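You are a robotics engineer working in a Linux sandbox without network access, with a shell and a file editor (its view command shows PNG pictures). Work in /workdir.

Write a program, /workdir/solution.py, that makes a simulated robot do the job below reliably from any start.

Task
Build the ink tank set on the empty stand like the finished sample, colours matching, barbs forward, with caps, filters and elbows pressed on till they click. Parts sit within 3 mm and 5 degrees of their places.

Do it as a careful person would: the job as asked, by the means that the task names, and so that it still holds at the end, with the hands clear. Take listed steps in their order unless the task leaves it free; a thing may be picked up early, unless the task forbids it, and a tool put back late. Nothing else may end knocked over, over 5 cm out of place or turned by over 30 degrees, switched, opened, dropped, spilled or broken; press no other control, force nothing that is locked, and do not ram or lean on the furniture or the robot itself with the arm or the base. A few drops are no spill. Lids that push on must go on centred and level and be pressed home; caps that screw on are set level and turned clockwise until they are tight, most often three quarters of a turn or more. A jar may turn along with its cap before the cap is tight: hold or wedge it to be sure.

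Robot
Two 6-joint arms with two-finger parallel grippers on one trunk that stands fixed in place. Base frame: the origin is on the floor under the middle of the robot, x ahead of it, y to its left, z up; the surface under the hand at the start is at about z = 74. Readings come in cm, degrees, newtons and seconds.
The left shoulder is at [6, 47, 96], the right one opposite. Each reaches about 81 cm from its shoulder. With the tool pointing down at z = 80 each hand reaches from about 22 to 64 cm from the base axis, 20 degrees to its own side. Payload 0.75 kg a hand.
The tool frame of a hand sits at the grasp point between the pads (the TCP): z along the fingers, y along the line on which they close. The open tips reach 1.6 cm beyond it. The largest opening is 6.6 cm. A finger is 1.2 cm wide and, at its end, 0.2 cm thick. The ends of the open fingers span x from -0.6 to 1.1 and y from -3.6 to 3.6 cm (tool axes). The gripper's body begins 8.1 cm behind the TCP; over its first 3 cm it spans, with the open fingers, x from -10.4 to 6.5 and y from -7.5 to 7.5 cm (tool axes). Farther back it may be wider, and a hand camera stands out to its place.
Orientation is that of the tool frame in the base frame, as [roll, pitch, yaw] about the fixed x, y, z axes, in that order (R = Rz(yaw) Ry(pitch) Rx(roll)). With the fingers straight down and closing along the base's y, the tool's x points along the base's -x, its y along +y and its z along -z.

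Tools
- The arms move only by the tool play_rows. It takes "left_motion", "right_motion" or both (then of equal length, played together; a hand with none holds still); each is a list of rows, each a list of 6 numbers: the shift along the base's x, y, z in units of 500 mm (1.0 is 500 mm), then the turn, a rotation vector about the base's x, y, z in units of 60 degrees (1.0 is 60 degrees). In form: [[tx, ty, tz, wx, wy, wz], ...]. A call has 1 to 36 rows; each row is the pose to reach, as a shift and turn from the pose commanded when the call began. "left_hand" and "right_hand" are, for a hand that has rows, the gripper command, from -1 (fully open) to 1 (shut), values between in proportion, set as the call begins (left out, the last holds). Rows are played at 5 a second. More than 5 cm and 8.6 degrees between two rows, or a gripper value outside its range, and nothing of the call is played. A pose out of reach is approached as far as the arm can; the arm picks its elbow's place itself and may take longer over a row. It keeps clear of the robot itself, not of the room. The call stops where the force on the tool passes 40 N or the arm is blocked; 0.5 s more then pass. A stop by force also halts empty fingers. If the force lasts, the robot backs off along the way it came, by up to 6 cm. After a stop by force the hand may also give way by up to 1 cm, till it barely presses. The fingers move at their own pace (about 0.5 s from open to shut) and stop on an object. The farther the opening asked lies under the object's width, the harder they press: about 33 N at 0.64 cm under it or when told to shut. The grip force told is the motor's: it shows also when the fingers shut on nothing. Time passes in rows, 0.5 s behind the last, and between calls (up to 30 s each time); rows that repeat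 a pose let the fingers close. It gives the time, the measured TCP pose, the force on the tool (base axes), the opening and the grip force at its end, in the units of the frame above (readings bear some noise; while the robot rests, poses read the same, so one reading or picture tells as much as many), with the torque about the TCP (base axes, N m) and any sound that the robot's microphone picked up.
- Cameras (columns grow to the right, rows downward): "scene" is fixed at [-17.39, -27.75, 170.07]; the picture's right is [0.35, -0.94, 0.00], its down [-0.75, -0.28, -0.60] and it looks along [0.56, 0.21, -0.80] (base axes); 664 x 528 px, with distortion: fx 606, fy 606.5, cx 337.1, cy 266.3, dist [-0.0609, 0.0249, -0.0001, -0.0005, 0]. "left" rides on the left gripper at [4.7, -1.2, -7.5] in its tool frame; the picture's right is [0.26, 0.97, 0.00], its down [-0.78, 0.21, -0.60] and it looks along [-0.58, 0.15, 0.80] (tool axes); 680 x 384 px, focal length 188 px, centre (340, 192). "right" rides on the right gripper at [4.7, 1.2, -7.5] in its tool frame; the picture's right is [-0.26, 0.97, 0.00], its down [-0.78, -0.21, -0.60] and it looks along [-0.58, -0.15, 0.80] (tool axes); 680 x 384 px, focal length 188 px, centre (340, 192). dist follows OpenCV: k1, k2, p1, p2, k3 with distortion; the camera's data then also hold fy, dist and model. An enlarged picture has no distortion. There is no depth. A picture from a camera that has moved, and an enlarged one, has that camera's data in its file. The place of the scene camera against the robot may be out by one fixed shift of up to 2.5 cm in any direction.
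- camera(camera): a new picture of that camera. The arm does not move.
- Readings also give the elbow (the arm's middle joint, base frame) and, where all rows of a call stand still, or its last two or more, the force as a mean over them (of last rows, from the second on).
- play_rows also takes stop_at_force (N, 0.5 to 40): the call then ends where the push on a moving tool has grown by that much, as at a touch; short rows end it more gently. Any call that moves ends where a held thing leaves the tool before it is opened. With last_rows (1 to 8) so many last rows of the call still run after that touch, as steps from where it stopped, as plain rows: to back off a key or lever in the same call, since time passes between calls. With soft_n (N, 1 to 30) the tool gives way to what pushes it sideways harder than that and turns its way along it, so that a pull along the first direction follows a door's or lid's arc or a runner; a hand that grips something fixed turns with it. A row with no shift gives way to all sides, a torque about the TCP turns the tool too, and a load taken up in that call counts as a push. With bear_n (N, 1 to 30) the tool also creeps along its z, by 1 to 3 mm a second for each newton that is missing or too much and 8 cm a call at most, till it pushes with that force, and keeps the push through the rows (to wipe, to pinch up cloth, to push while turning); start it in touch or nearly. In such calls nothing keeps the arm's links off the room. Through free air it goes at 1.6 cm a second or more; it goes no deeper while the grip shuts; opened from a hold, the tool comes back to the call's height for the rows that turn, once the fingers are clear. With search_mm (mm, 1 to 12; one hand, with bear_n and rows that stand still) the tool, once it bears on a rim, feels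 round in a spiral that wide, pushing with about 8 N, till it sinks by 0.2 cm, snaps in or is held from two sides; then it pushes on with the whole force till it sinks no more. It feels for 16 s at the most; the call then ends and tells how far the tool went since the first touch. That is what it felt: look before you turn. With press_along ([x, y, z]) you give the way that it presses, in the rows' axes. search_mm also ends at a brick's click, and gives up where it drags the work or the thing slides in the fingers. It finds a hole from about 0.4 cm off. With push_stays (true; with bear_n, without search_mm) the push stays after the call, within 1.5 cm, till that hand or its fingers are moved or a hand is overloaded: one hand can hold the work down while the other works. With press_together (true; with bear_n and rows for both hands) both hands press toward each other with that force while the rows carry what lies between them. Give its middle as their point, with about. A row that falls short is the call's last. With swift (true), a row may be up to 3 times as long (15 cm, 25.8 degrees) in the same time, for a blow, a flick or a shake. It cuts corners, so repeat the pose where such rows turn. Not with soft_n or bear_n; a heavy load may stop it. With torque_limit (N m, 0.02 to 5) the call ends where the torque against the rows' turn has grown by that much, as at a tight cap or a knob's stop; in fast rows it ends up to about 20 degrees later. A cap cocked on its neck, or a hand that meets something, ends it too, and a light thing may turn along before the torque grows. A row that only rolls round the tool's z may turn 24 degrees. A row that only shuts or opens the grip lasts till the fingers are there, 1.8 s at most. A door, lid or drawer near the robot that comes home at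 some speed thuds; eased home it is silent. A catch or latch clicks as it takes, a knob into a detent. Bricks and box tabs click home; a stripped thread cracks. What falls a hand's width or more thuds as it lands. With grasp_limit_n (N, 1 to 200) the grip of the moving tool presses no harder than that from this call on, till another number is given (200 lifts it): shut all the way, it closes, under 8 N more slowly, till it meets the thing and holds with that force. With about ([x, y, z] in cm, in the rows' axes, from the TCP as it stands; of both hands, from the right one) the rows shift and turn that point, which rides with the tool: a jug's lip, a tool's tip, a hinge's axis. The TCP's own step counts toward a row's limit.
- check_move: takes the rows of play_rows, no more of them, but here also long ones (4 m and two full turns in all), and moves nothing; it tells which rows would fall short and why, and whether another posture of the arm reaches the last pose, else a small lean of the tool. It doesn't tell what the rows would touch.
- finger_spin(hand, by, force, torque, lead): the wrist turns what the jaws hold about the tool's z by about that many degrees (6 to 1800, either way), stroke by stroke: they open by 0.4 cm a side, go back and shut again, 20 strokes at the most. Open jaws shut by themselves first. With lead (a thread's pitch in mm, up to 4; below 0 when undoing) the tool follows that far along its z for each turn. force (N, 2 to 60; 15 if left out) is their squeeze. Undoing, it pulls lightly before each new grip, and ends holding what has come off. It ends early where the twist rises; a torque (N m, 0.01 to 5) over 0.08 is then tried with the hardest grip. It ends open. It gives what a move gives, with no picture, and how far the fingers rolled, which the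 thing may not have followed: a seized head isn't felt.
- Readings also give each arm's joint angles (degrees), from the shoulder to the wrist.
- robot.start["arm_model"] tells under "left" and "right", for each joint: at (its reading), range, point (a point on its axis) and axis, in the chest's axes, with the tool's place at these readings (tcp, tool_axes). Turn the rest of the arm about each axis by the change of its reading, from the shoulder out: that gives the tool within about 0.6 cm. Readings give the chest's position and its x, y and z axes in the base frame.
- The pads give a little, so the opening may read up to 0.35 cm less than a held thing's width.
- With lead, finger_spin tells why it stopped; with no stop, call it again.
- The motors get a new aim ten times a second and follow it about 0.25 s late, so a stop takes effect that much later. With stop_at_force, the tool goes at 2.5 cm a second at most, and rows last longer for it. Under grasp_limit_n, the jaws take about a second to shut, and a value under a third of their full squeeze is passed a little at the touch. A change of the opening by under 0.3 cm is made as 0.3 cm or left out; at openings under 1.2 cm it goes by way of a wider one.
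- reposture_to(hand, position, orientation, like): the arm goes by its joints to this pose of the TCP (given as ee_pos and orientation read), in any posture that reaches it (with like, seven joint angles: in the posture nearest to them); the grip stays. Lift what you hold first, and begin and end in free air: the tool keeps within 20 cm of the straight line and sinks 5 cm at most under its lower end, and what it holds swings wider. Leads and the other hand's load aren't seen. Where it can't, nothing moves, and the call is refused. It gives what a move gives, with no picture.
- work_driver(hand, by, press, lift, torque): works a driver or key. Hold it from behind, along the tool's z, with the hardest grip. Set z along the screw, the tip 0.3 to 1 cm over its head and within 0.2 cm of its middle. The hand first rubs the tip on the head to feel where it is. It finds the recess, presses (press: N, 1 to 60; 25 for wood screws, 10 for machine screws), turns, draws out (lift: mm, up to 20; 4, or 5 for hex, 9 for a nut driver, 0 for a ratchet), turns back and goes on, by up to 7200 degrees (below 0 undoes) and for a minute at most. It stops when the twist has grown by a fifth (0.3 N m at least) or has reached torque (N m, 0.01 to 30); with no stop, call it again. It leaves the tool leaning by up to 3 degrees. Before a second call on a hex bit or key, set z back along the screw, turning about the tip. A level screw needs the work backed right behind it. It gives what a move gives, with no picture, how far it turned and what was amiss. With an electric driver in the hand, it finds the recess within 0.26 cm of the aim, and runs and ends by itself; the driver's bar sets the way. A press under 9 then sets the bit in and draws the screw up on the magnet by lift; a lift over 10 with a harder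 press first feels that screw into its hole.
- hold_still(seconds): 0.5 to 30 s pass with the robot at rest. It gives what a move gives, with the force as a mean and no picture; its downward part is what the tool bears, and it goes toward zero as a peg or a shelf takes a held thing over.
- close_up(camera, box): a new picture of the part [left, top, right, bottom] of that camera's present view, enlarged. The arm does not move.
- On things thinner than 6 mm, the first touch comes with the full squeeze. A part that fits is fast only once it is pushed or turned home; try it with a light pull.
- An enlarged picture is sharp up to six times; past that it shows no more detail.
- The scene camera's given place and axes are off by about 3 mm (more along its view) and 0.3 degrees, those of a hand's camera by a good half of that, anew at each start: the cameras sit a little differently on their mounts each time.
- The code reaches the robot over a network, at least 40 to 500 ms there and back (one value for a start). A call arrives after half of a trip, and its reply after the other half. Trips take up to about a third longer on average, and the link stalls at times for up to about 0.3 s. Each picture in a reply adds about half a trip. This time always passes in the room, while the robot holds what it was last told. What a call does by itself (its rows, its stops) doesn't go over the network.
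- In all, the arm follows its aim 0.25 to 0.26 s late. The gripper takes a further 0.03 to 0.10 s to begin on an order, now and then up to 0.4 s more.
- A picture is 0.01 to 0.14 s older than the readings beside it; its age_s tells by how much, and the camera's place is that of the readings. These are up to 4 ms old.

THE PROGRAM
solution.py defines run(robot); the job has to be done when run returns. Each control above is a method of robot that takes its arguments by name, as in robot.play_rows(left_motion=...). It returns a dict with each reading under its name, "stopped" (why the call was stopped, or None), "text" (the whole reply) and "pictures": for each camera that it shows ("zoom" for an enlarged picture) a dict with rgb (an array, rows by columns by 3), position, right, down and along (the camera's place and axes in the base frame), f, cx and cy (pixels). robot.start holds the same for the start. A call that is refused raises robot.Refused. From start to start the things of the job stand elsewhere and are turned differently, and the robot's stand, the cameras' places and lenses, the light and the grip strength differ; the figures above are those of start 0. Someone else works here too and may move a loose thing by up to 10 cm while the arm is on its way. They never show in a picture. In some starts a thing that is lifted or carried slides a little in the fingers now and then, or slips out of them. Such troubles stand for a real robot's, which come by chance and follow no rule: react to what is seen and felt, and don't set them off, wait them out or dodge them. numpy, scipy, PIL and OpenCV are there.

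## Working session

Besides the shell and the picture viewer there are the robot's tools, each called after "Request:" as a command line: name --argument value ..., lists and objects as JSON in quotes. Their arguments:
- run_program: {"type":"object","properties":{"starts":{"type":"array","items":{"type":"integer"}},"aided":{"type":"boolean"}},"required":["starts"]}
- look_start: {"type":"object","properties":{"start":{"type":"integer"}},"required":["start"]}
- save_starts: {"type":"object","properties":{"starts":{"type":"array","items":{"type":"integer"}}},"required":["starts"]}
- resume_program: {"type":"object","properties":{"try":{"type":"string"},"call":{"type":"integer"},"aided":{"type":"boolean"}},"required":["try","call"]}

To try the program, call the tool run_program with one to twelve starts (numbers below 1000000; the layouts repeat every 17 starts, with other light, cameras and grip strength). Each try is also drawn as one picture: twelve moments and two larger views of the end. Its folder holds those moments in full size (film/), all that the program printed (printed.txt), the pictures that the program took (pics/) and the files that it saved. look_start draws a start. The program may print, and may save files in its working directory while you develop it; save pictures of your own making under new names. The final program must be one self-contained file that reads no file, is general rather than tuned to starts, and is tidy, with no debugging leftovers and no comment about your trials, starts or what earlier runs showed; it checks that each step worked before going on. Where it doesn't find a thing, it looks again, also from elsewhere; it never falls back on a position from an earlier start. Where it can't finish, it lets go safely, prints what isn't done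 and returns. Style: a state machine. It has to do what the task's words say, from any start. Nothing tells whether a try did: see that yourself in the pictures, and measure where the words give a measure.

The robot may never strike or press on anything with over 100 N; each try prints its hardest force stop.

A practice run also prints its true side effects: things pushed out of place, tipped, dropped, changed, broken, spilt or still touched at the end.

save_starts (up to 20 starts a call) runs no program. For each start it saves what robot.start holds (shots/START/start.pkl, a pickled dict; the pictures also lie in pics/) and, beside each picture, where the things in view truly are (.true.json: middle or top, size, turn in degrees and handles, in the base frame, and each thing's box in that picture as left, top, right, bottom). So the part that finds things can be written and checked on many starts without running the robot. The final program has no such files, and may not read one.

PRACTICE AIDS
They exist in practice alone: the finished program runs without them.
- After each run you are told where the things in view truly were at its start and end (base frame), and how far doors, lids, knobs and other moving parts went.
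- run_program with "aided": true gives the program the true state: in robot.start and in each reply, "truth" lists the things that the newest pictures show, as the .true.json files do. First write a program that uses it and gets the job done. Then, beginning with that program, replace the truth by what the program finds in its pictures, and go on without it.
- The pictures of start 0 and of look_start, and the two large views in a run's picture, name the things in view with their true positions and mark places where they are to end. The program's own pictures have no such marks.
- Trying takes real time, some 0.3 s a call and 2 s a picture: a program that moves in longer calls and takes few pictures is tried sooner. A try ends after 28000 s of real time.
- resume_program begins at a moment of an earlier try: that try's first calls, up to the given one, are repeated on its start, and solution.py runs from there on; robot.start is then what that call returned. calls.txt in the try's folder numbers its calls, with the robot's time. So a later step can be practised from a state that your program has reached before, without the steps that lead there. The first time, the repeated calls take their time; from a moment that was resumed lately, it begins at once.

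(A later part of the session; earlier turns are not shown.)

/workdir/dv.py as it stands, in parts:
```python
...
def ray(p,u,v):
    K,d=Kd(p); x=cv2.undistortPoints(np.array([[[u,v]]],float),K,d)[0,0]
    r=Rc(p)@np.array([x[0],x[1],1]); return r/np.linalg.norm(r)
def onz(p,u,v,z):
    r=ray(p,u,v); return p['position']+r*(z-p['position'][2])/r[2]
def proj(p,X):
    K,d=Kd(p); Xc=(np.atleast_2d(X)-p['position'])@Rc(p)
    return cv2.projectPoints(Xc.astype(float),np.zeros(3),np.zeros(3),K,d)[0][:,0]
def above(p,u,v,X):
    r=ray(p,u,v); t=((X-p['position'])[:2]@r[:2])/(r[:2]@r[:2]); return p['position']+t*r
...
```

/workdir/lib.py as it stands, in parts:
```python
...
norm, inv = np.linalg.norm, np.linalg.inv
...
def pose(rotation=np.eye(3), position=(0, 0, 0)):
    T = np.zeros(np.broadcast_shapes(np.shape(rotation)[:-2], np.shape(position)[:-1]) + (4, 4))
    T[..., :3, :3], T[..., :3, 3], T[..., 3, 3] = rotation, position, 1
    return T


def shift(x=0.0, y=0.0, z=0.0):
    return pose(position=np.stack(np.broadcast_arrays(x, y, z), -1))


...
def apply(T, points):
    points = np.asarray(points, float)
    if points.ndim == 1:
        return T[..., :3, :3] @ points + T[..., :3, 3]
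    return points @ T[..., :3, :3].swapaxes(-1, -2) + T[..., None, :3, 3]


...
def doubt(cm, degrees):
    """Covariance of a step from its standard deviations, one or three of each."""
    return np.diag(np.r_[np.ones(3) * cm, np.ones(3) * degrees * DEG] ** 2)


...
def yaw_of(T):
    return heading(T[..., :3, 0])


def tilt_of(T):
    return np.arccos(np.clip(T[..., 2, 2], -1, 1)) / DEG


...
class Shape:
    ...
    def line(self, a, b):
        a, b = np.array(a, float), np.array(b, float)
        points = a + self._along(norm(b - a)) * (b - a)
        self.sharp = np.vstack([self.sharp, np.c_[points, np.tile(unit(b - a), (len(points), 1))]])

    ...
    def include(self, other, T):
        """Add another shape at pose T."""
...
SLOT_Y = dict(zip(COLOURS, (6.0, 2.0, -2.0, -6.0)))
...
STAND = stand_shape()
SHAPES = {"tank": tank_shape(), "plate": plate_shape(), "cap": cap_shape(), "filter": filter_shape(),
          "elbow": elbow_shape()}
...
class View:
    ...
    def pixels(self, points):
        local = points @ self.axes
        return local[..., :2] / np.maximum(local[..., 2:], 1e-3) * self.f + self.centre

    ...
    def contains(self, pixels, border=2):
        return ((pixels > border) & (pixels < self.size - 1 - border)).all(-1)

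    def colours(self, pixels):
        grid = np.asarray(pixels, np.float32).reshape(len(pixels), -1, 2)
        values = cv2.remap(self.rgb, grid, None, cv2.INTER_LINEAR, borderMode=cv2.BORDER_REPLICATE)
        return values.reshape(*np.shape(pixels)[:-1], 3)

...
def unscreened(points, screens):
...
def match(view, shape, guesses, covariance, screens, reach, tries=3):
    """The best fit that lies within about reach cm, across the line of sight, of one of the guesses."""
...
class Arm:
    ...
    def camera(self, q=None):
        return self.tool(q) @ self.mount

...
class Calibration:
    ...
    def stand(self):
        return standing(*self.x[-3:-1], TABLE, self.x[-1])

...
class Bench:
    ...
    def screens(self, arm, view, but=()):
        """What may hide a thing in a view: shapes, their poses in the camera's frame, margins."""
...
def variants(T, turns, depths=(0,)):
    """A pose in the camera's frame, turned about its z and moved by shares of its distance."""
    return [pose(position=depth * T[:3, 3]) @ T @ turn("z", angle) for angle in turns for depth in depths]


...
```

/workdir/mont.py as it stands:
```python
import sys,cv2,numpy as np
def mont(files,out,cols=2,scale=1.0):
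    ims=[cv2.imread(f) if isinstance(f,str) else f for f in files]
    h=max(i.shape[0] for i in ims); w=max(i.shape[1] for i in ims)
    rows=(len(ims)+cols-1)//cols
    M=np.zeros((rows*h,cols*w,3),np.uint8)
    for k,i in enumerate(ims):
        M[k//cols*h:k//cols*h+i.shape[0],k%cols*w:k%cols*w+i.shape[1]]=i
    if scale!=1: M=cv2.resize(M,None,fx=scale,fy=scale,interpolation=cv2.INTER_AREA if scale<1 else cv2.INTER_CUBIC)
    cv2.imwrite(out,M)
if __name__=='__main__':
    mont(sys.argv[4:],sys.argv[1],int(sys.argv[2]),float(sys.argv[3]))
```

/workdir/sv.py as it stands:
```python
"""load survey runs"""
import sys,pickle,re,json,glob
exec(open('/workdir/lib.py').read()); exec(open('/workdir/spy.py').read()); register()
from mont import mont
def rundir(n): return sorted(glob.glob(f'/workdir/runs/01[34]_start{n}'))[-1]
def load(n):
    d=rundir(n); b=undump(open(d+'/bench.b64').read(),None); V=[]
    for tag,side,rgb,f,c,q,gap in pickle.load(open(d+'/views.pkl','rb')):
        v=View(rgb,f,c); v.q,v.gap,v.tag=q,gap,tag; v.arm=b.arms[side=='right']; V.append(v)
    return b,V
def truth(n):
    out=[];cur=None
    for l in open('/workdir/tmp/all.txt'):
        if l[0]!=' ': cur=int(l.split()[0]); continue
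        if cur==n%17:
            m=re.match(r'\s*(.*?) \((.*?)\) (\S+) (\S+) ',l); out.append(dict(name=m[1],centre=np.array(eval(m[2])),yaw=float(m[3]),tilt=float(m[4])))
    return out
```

View /workdir/tmp/a.png

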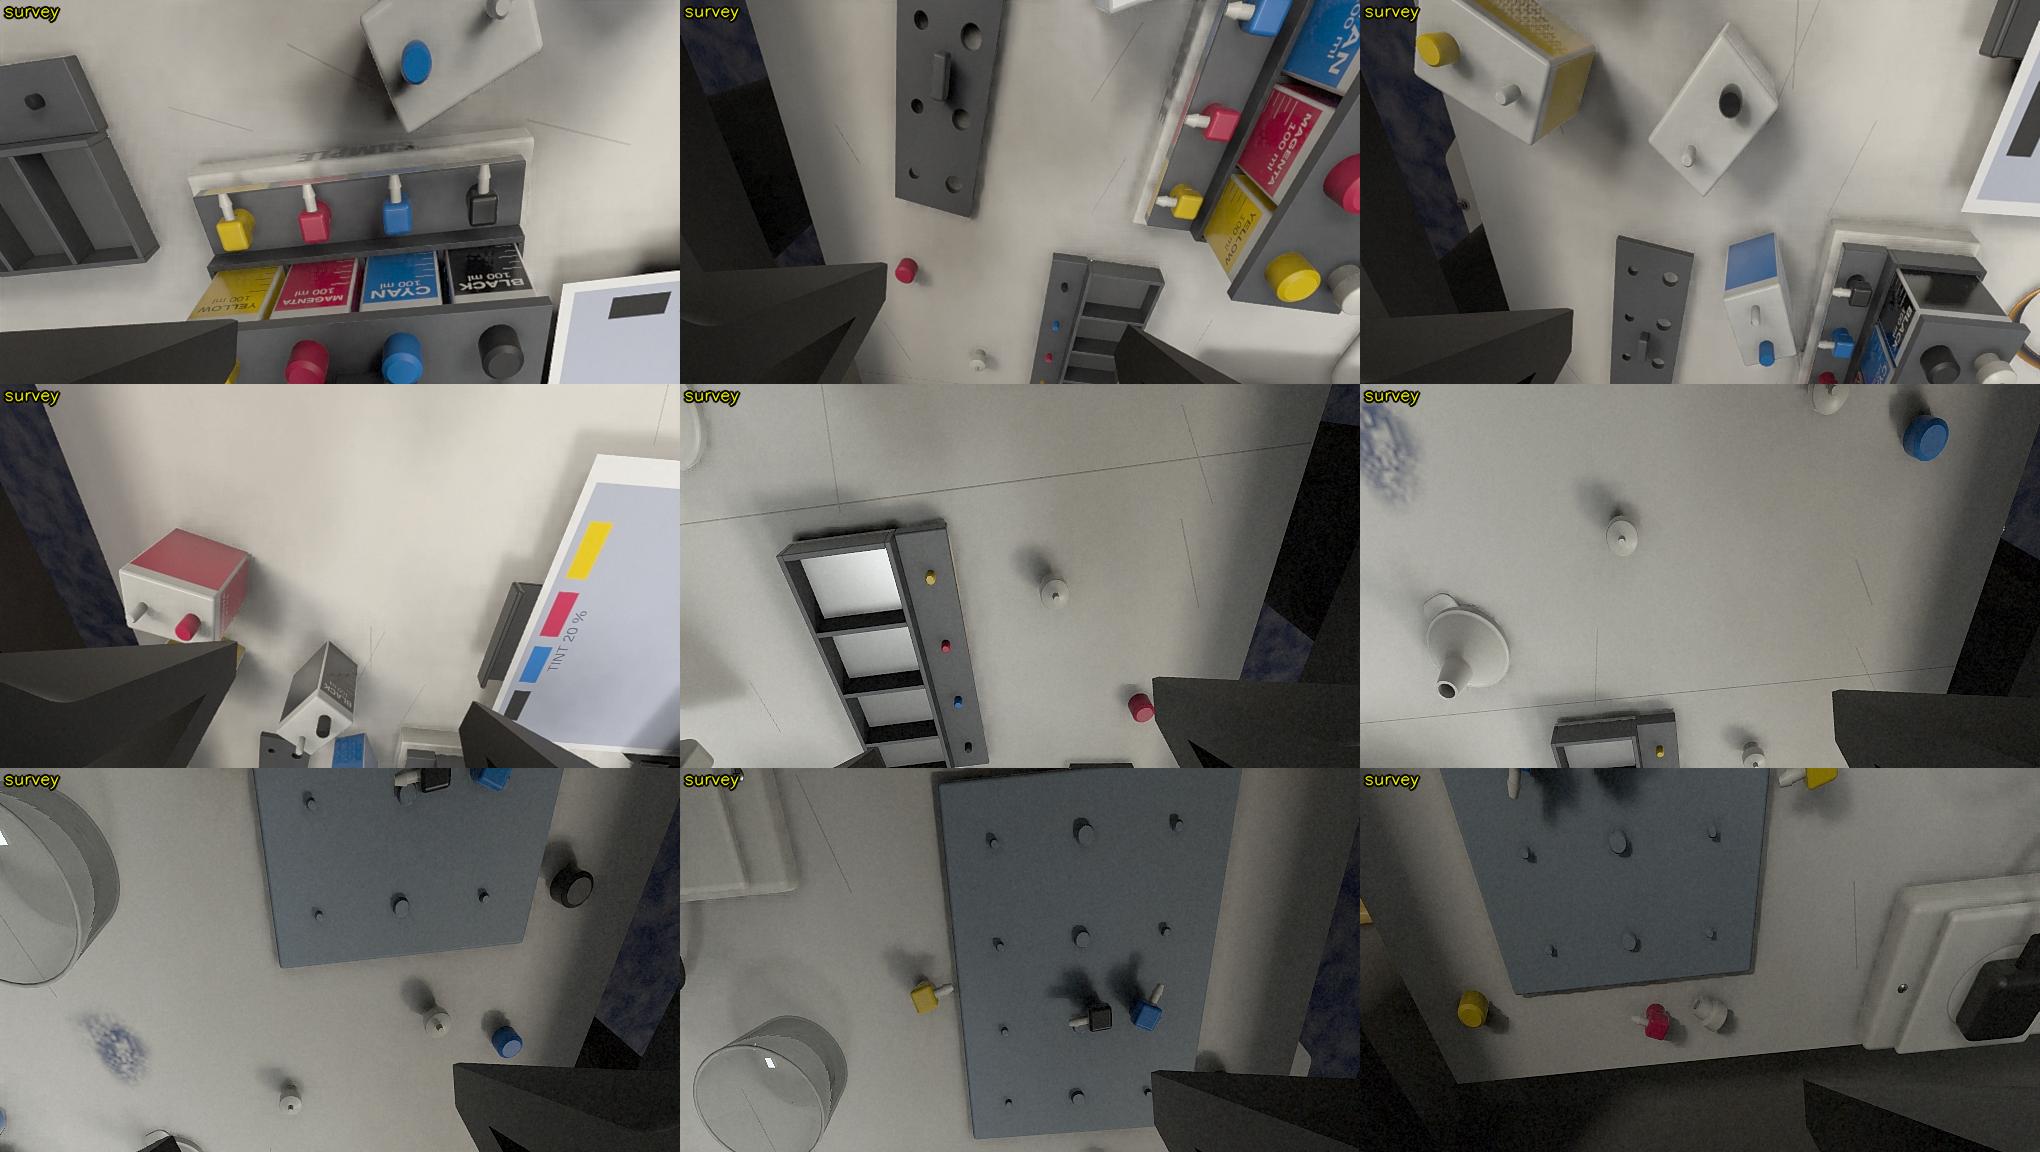

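```bash
cd /workdir; cat > t9.py <<'E'
from sv import *
import time
S=Shape(.25).include(STAND,pose()).include(SHAPES['plate'],shift(z=8.52))
for y in SLOT_Y.values():
    S.include(SHAPES['tank'],shift(0,y,.42)).include(SHAPES['cap'],shift(-1.35,y,9.27)).include(SHAPES['filter'],shift(1.46,y,9.27)).include(SHAPES['elbow'],shift(-4.425,y,1.2))
ims=[]
for n in range(17):
    b,V=load(n); v=[v for v in V if v.tag=='survey'][0]; a=v.arm; B=inv(a.camera(v.q)); t=time.time()
    T=B@b.stand@shift(5.3,20.7,2.3)
    f=match(v,S,variants(T,(-8,-4,0,4,8),(-.08,0,.08)),doubt(3,5),b.screens(a,v),5,3); W=inv(b.stand)@a.camera(v.q)@f.T
    print(n,b.stand[:2,3],yaw_of(b.stand).round(1),'sample',round(f.score,2),f.count,W[:3,3],yaw_of(W).round(1),tilt_of(W).round(1),round(time.time()-t,1))
    x,y=np.meshgrid(np.arange(22,-30,-.2),np.arange(60,-62,-.2),indexing='ij'); P=apply(b.stand,np.stack([x,y,0*x],-1).reshape(-1,3)); best=np.zeros(len(P)); im=np.zeros((len(P),3))
    for v in V:
        if v.tag not in('survey','wide'): continue
        Pc=apply(inv(v.arm.camera(v.q)),P); px=v.pixels(Pc); w=v.contains(px)*(Pc[:,2]>1)/norm(Pc,axis=1)*(1 if v.tag=='survey' else .3)
        k=np.nonzero(w>best)[0]; k=k[unscreened(Pc[k],b.screens(v.arm,v))]; best[k]=w[k]; im[k]=v.colours(px.reshape(*x.shape,2)).reshape(-1,3)[k]
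    im=(255*(im.reshape(*x.shape,3)[:,:,::-1]/255)**.7).astype(np.uint8).copy()
    for gx in range(-20,21,10):
        for gy in range(-60,61,10): cv2.circle(im,(int((60-gy)*5),int((22-gx)*5)),1,(0,0,255),-1)
    cv2.putText(im,str(n),(4,16),0,.6,(0,255,255)); ims.append(im)
mont(ims,'tmp/a.png',3)
E
python3 t9.py
```

```text
0 [55.76 -2.  ] -0.1 sample 0.82 2154 [ 5.41 20.86  2.3 ] -0.1 0.0 3.1
1 [55.68  2.95] -0.0 sample 0.83 2123 [ 5.35 20.91  2.35] -0.0 0.1 3.2
2 [50.43  3.02] -0.1 sample 0.83 2221 [ 5.35 20.86  2.32] 0.0 0.2 3.3
3 [60.12  2.54] -0.6 sample 0.83 2139 [ 5.46 20.8   2.38] -0.1 0.1 3.1
4 [45.77 -1.86] 0.1 sample 0.84 2209 [ 5.43 20.84  2.24] -0.0 0.1 3.0
5 [60.42  3.02] -0.3 sample 0.84 2212 [ 5.41 20.78  2.27] -0.0 0.1 3.3
6 [44.93  2.95] -0.4 sample 0.84 2107 [ 5.56 20.83  2.35] 0.1 0.2 3.1
7 [55.82 -2.25] -0.5 sample 0.84 2206 [ 5.36 20.85  2.33] -0.0 0.2 3.0
8 [50.22  2.74] -0.5 sample 0.81 2364 [ 5.38 20.78  2.41] -0.0 0.1 3.0
9 [50.99  3.4 ] 0.2 sample 0.85 2235 [ 5.31 20.87  2.28] -0.0 0.4 3.2
10 [45.76  3.36] 0.3 sample 0.82 2043 [ 5.52 20.86  2.38] 0.1 0.2 3.1
11 [51.19 -7.15] 0.0 sample 0.84 2428 [ 5.53 20.86  2.26] -0.1 0.2 3.2
12 [50.45  3.07] -0.0 sample 0.84 2279 [ 5.33 20.78  2.35] -0.0 0.1 3.1
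13 [46.05 -1.87] 0.3 sample 0.83 2063 [ 5.45 20.85  2.34] -0.1 0.2 3.1
14 [50.78  3.55] 0.3 sample 0.83 2185 [ 5.4  20.77  2.3 ] -0.1 0.2 3.2
15 [45.79 -2.59] -0.6 sample 0.82 2098 [ 5.36 20.99  2.32] 0.0 0.1 3.1
16 [46.28 -1.83] 0.3 sample 0.86 2160 [ 5.47 20.83  2.27] -0.0 0.2 3.1
```

View /workdir/tmp/a.png

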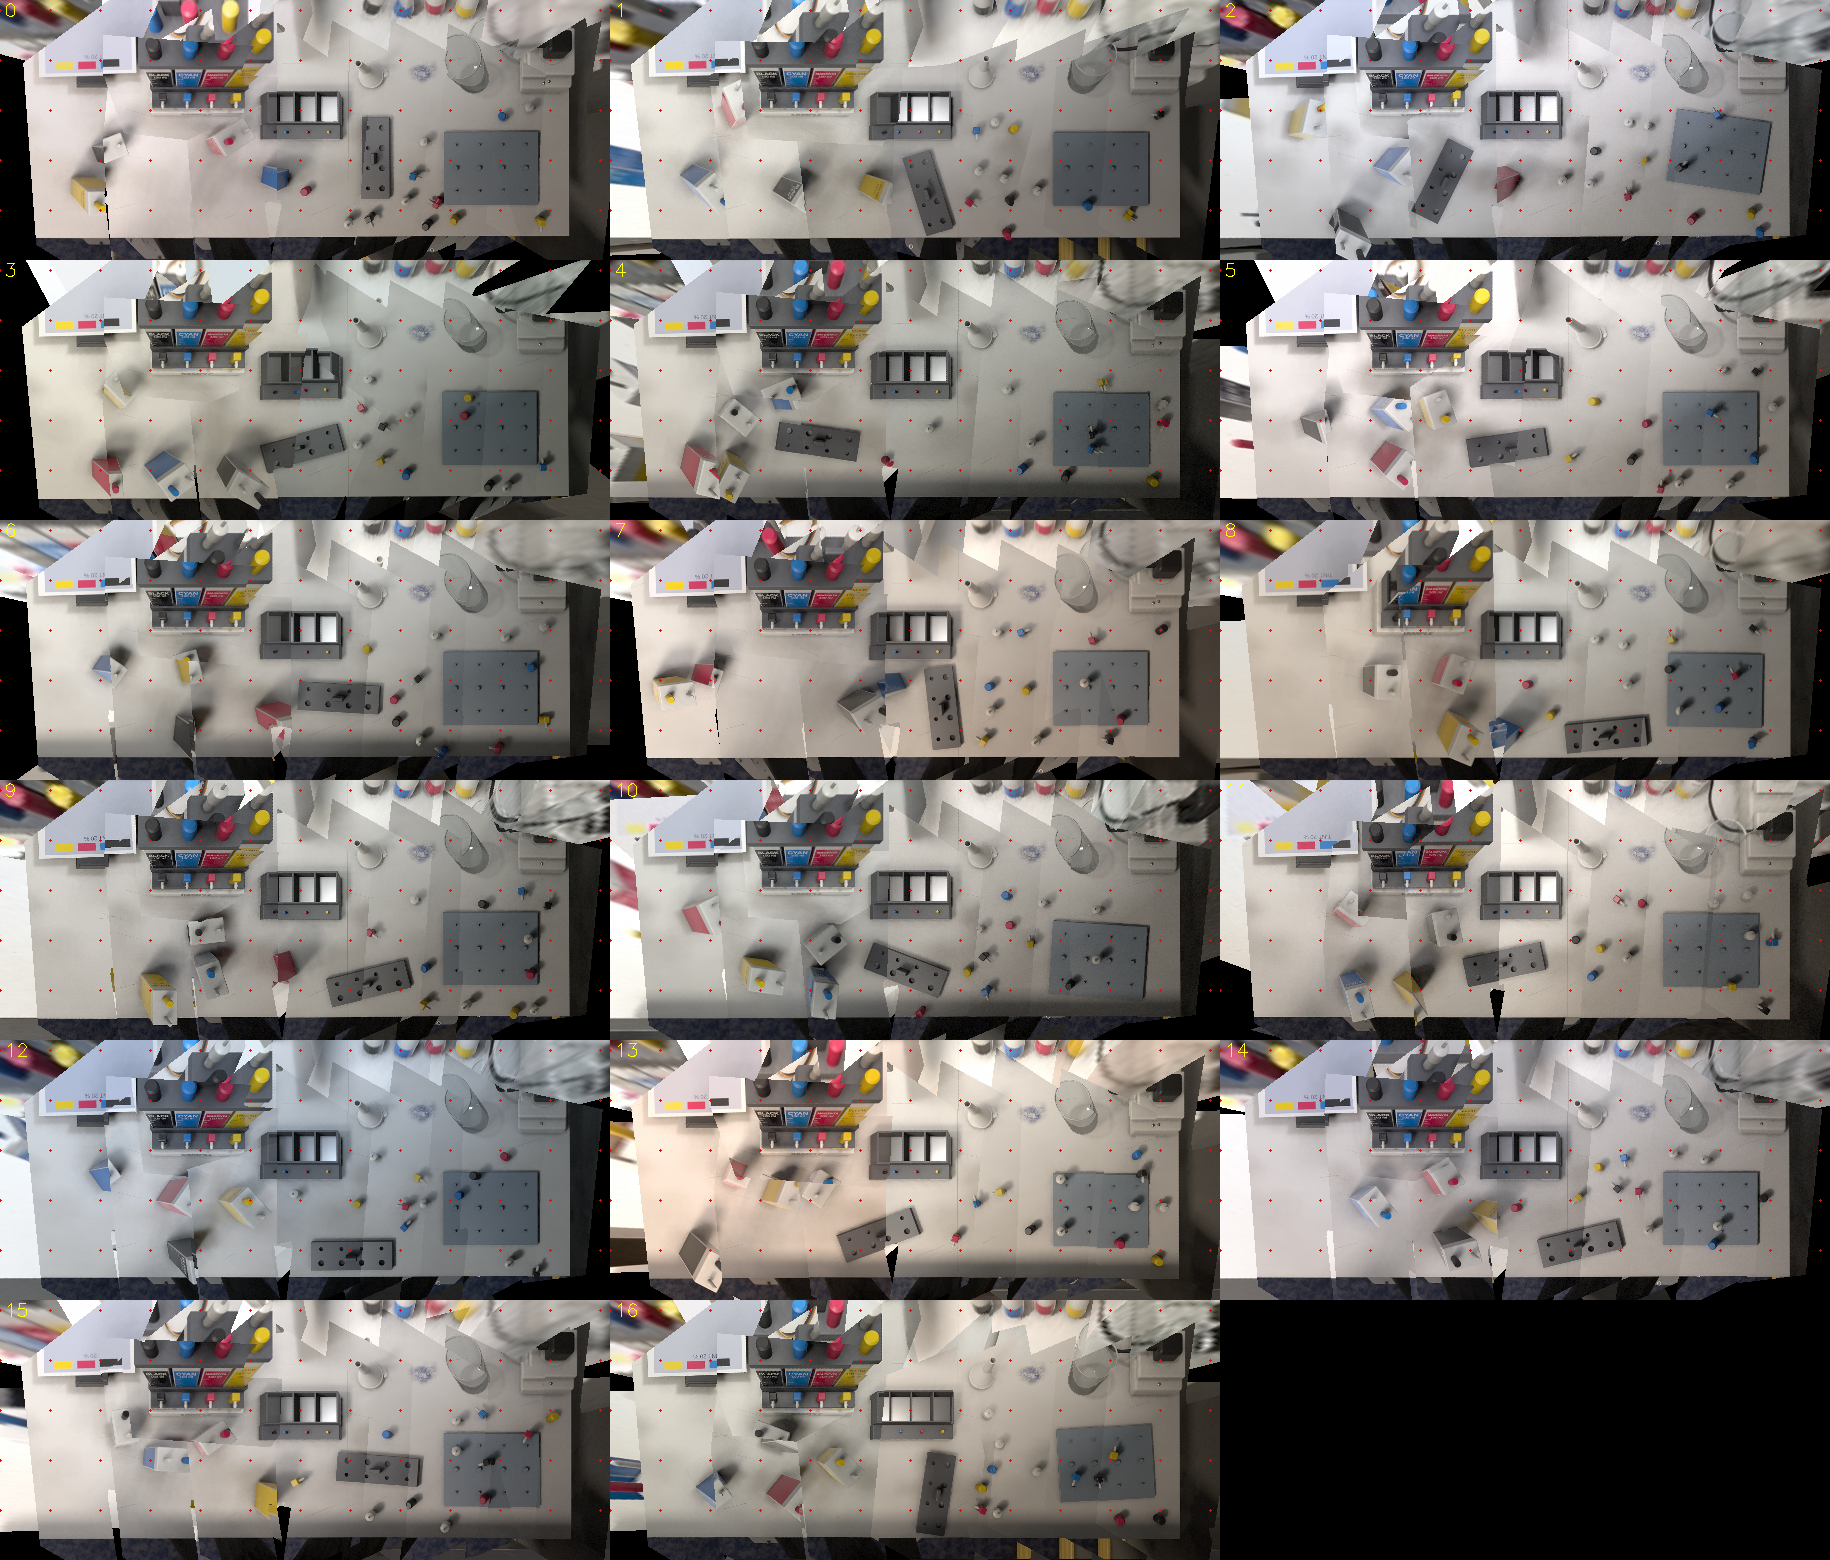

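```bash
cd /workdir
cat > t9.py <<'E'
from sv import *
import dv
ims=[]
for n in (1,2,5,9):
    p=dv.load(f'shots/{n}/pics/000_scene'); b,V=load(n); im=(255*(p['rgb'][:,:,::-1]/255.)**.5).astype(np.uint8).copy()
    def L(a,c,col=(0,0,255)):
        u=dv.proj(p,apply(b.stand,np.array([a,c],float))); cv2.line(im,*[tuple(map(int,x)) for x in u],col,1,cv2.LINE_AA)
    L((-25.5,-54,0),(30,-54,0)); L((-25.5,-54,0),(-25.5,60,0)); L((7,-35,0),(7,-35,10)); L((9.5,1,6),(9.5,1,47)); L((5,33,5),(5,52,5)); L((4,-43,4),(4,-52,4)); L((-25.5,-58,0),(30,-58,0),(0,255,0)); L((-25.5,-58,-74),(30,-58,-74),(0,255,0))
    ims.append(im)
mont(ims,'tmp/a.png',2)
E
python3 t9.py
```

```text
(no output)
```

View /workdir/tmp/a.png

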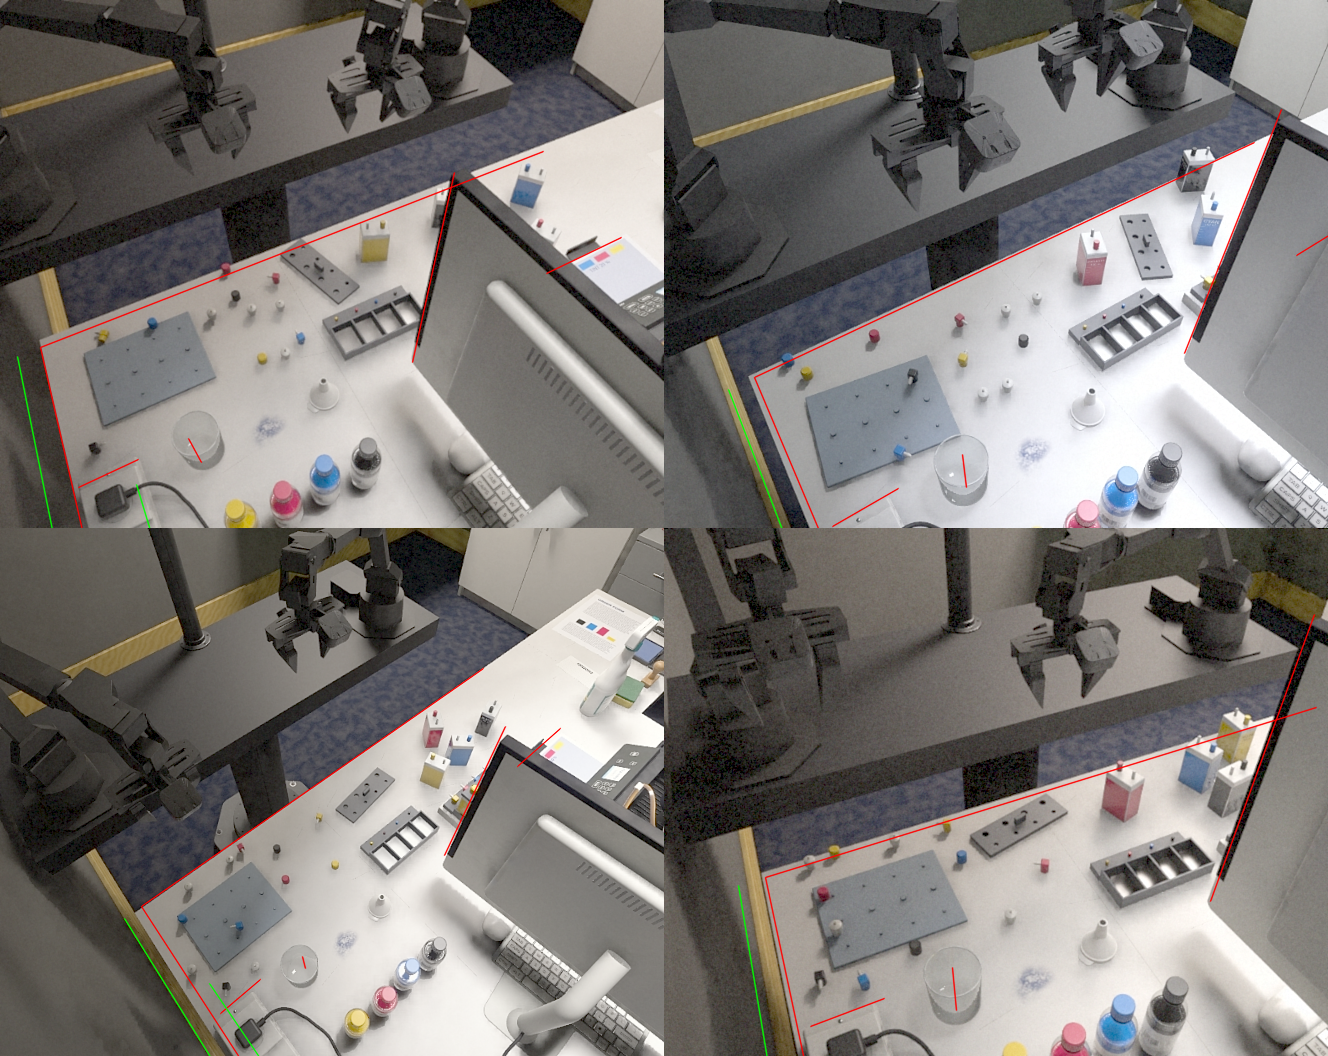

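```bash
cd /workdir; cat > t9.py <<'E'
from sv import *
import dv
P={n:dv.load(f'shots/{n}/pics/000_scene') for n in (1,2,5,9)}
def tri(*o):
    A=np.zeros((3,3));c=np.zeros(3)
    for n,u,v in o:
        r=dv.ray(P[n],u,v); M=np.eye(3)-np.outer(r,r); A+=M; c+=M@P[n]['position']
    return np.linalg.solve(A,c)
print('beam corner',tri((1,512,80),(2,594,88),(5,438,607-528)))
for z in (80,83.3): print(dv.onz(P[1],512,80,z),dv.onz(P[1],0,251,z),dv.onz(P[2],594,88,z),dv.onz(P[5],438,79,z))
print('wall',dv.onz(P[2],58,342,0),dv.onz(P[9],90,300,0),dv.onz(P[5],100,325,0))
b,V=load(2); print('glass',apply(inv(b.stand),dv.onz(P[2],302,490,74)),dv.above(P[2],297,459,dv.onz(P[2],302,490,74)), 'plug',apply(inv(b.stand),dv.onz(P[1],112,498,80)))
b,V=load(1); print('paper',[apply(inv(b.stand),dv.onz(P[1],620,231,z)) for z in (77,79,81)])
E
python3 t9.py
```

```text
beam corner [25.883 50.544 94.19 ]
[10.251 67.532 80.   ] [  9.7   -52.861  80.   ] [15.211 73.044 80.   ] [10.451 68.272 80.   ]
[13.824 63.701 83.3  ] [ 13.295 -51.802  83.3  ] [18.495 67.588 83.3  ] [13.319 64.148 83.3  ]
wall [-52.328 -61.33    0.   ] [-71.52  -60.521   0.   ] [-38.229 -62.409   0.   ]
glass [  7.294 -35.242   0.   ] [ 57.602 -32.396  83.642] plug [ 13.83 -47.63   6.  ]
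paper [array([ 2.646, 54.97 ,  3.   ]), array([ 3.593, 52.959,  5.   ]), array([ 4.54 , 50.949,  7.   ])]
```

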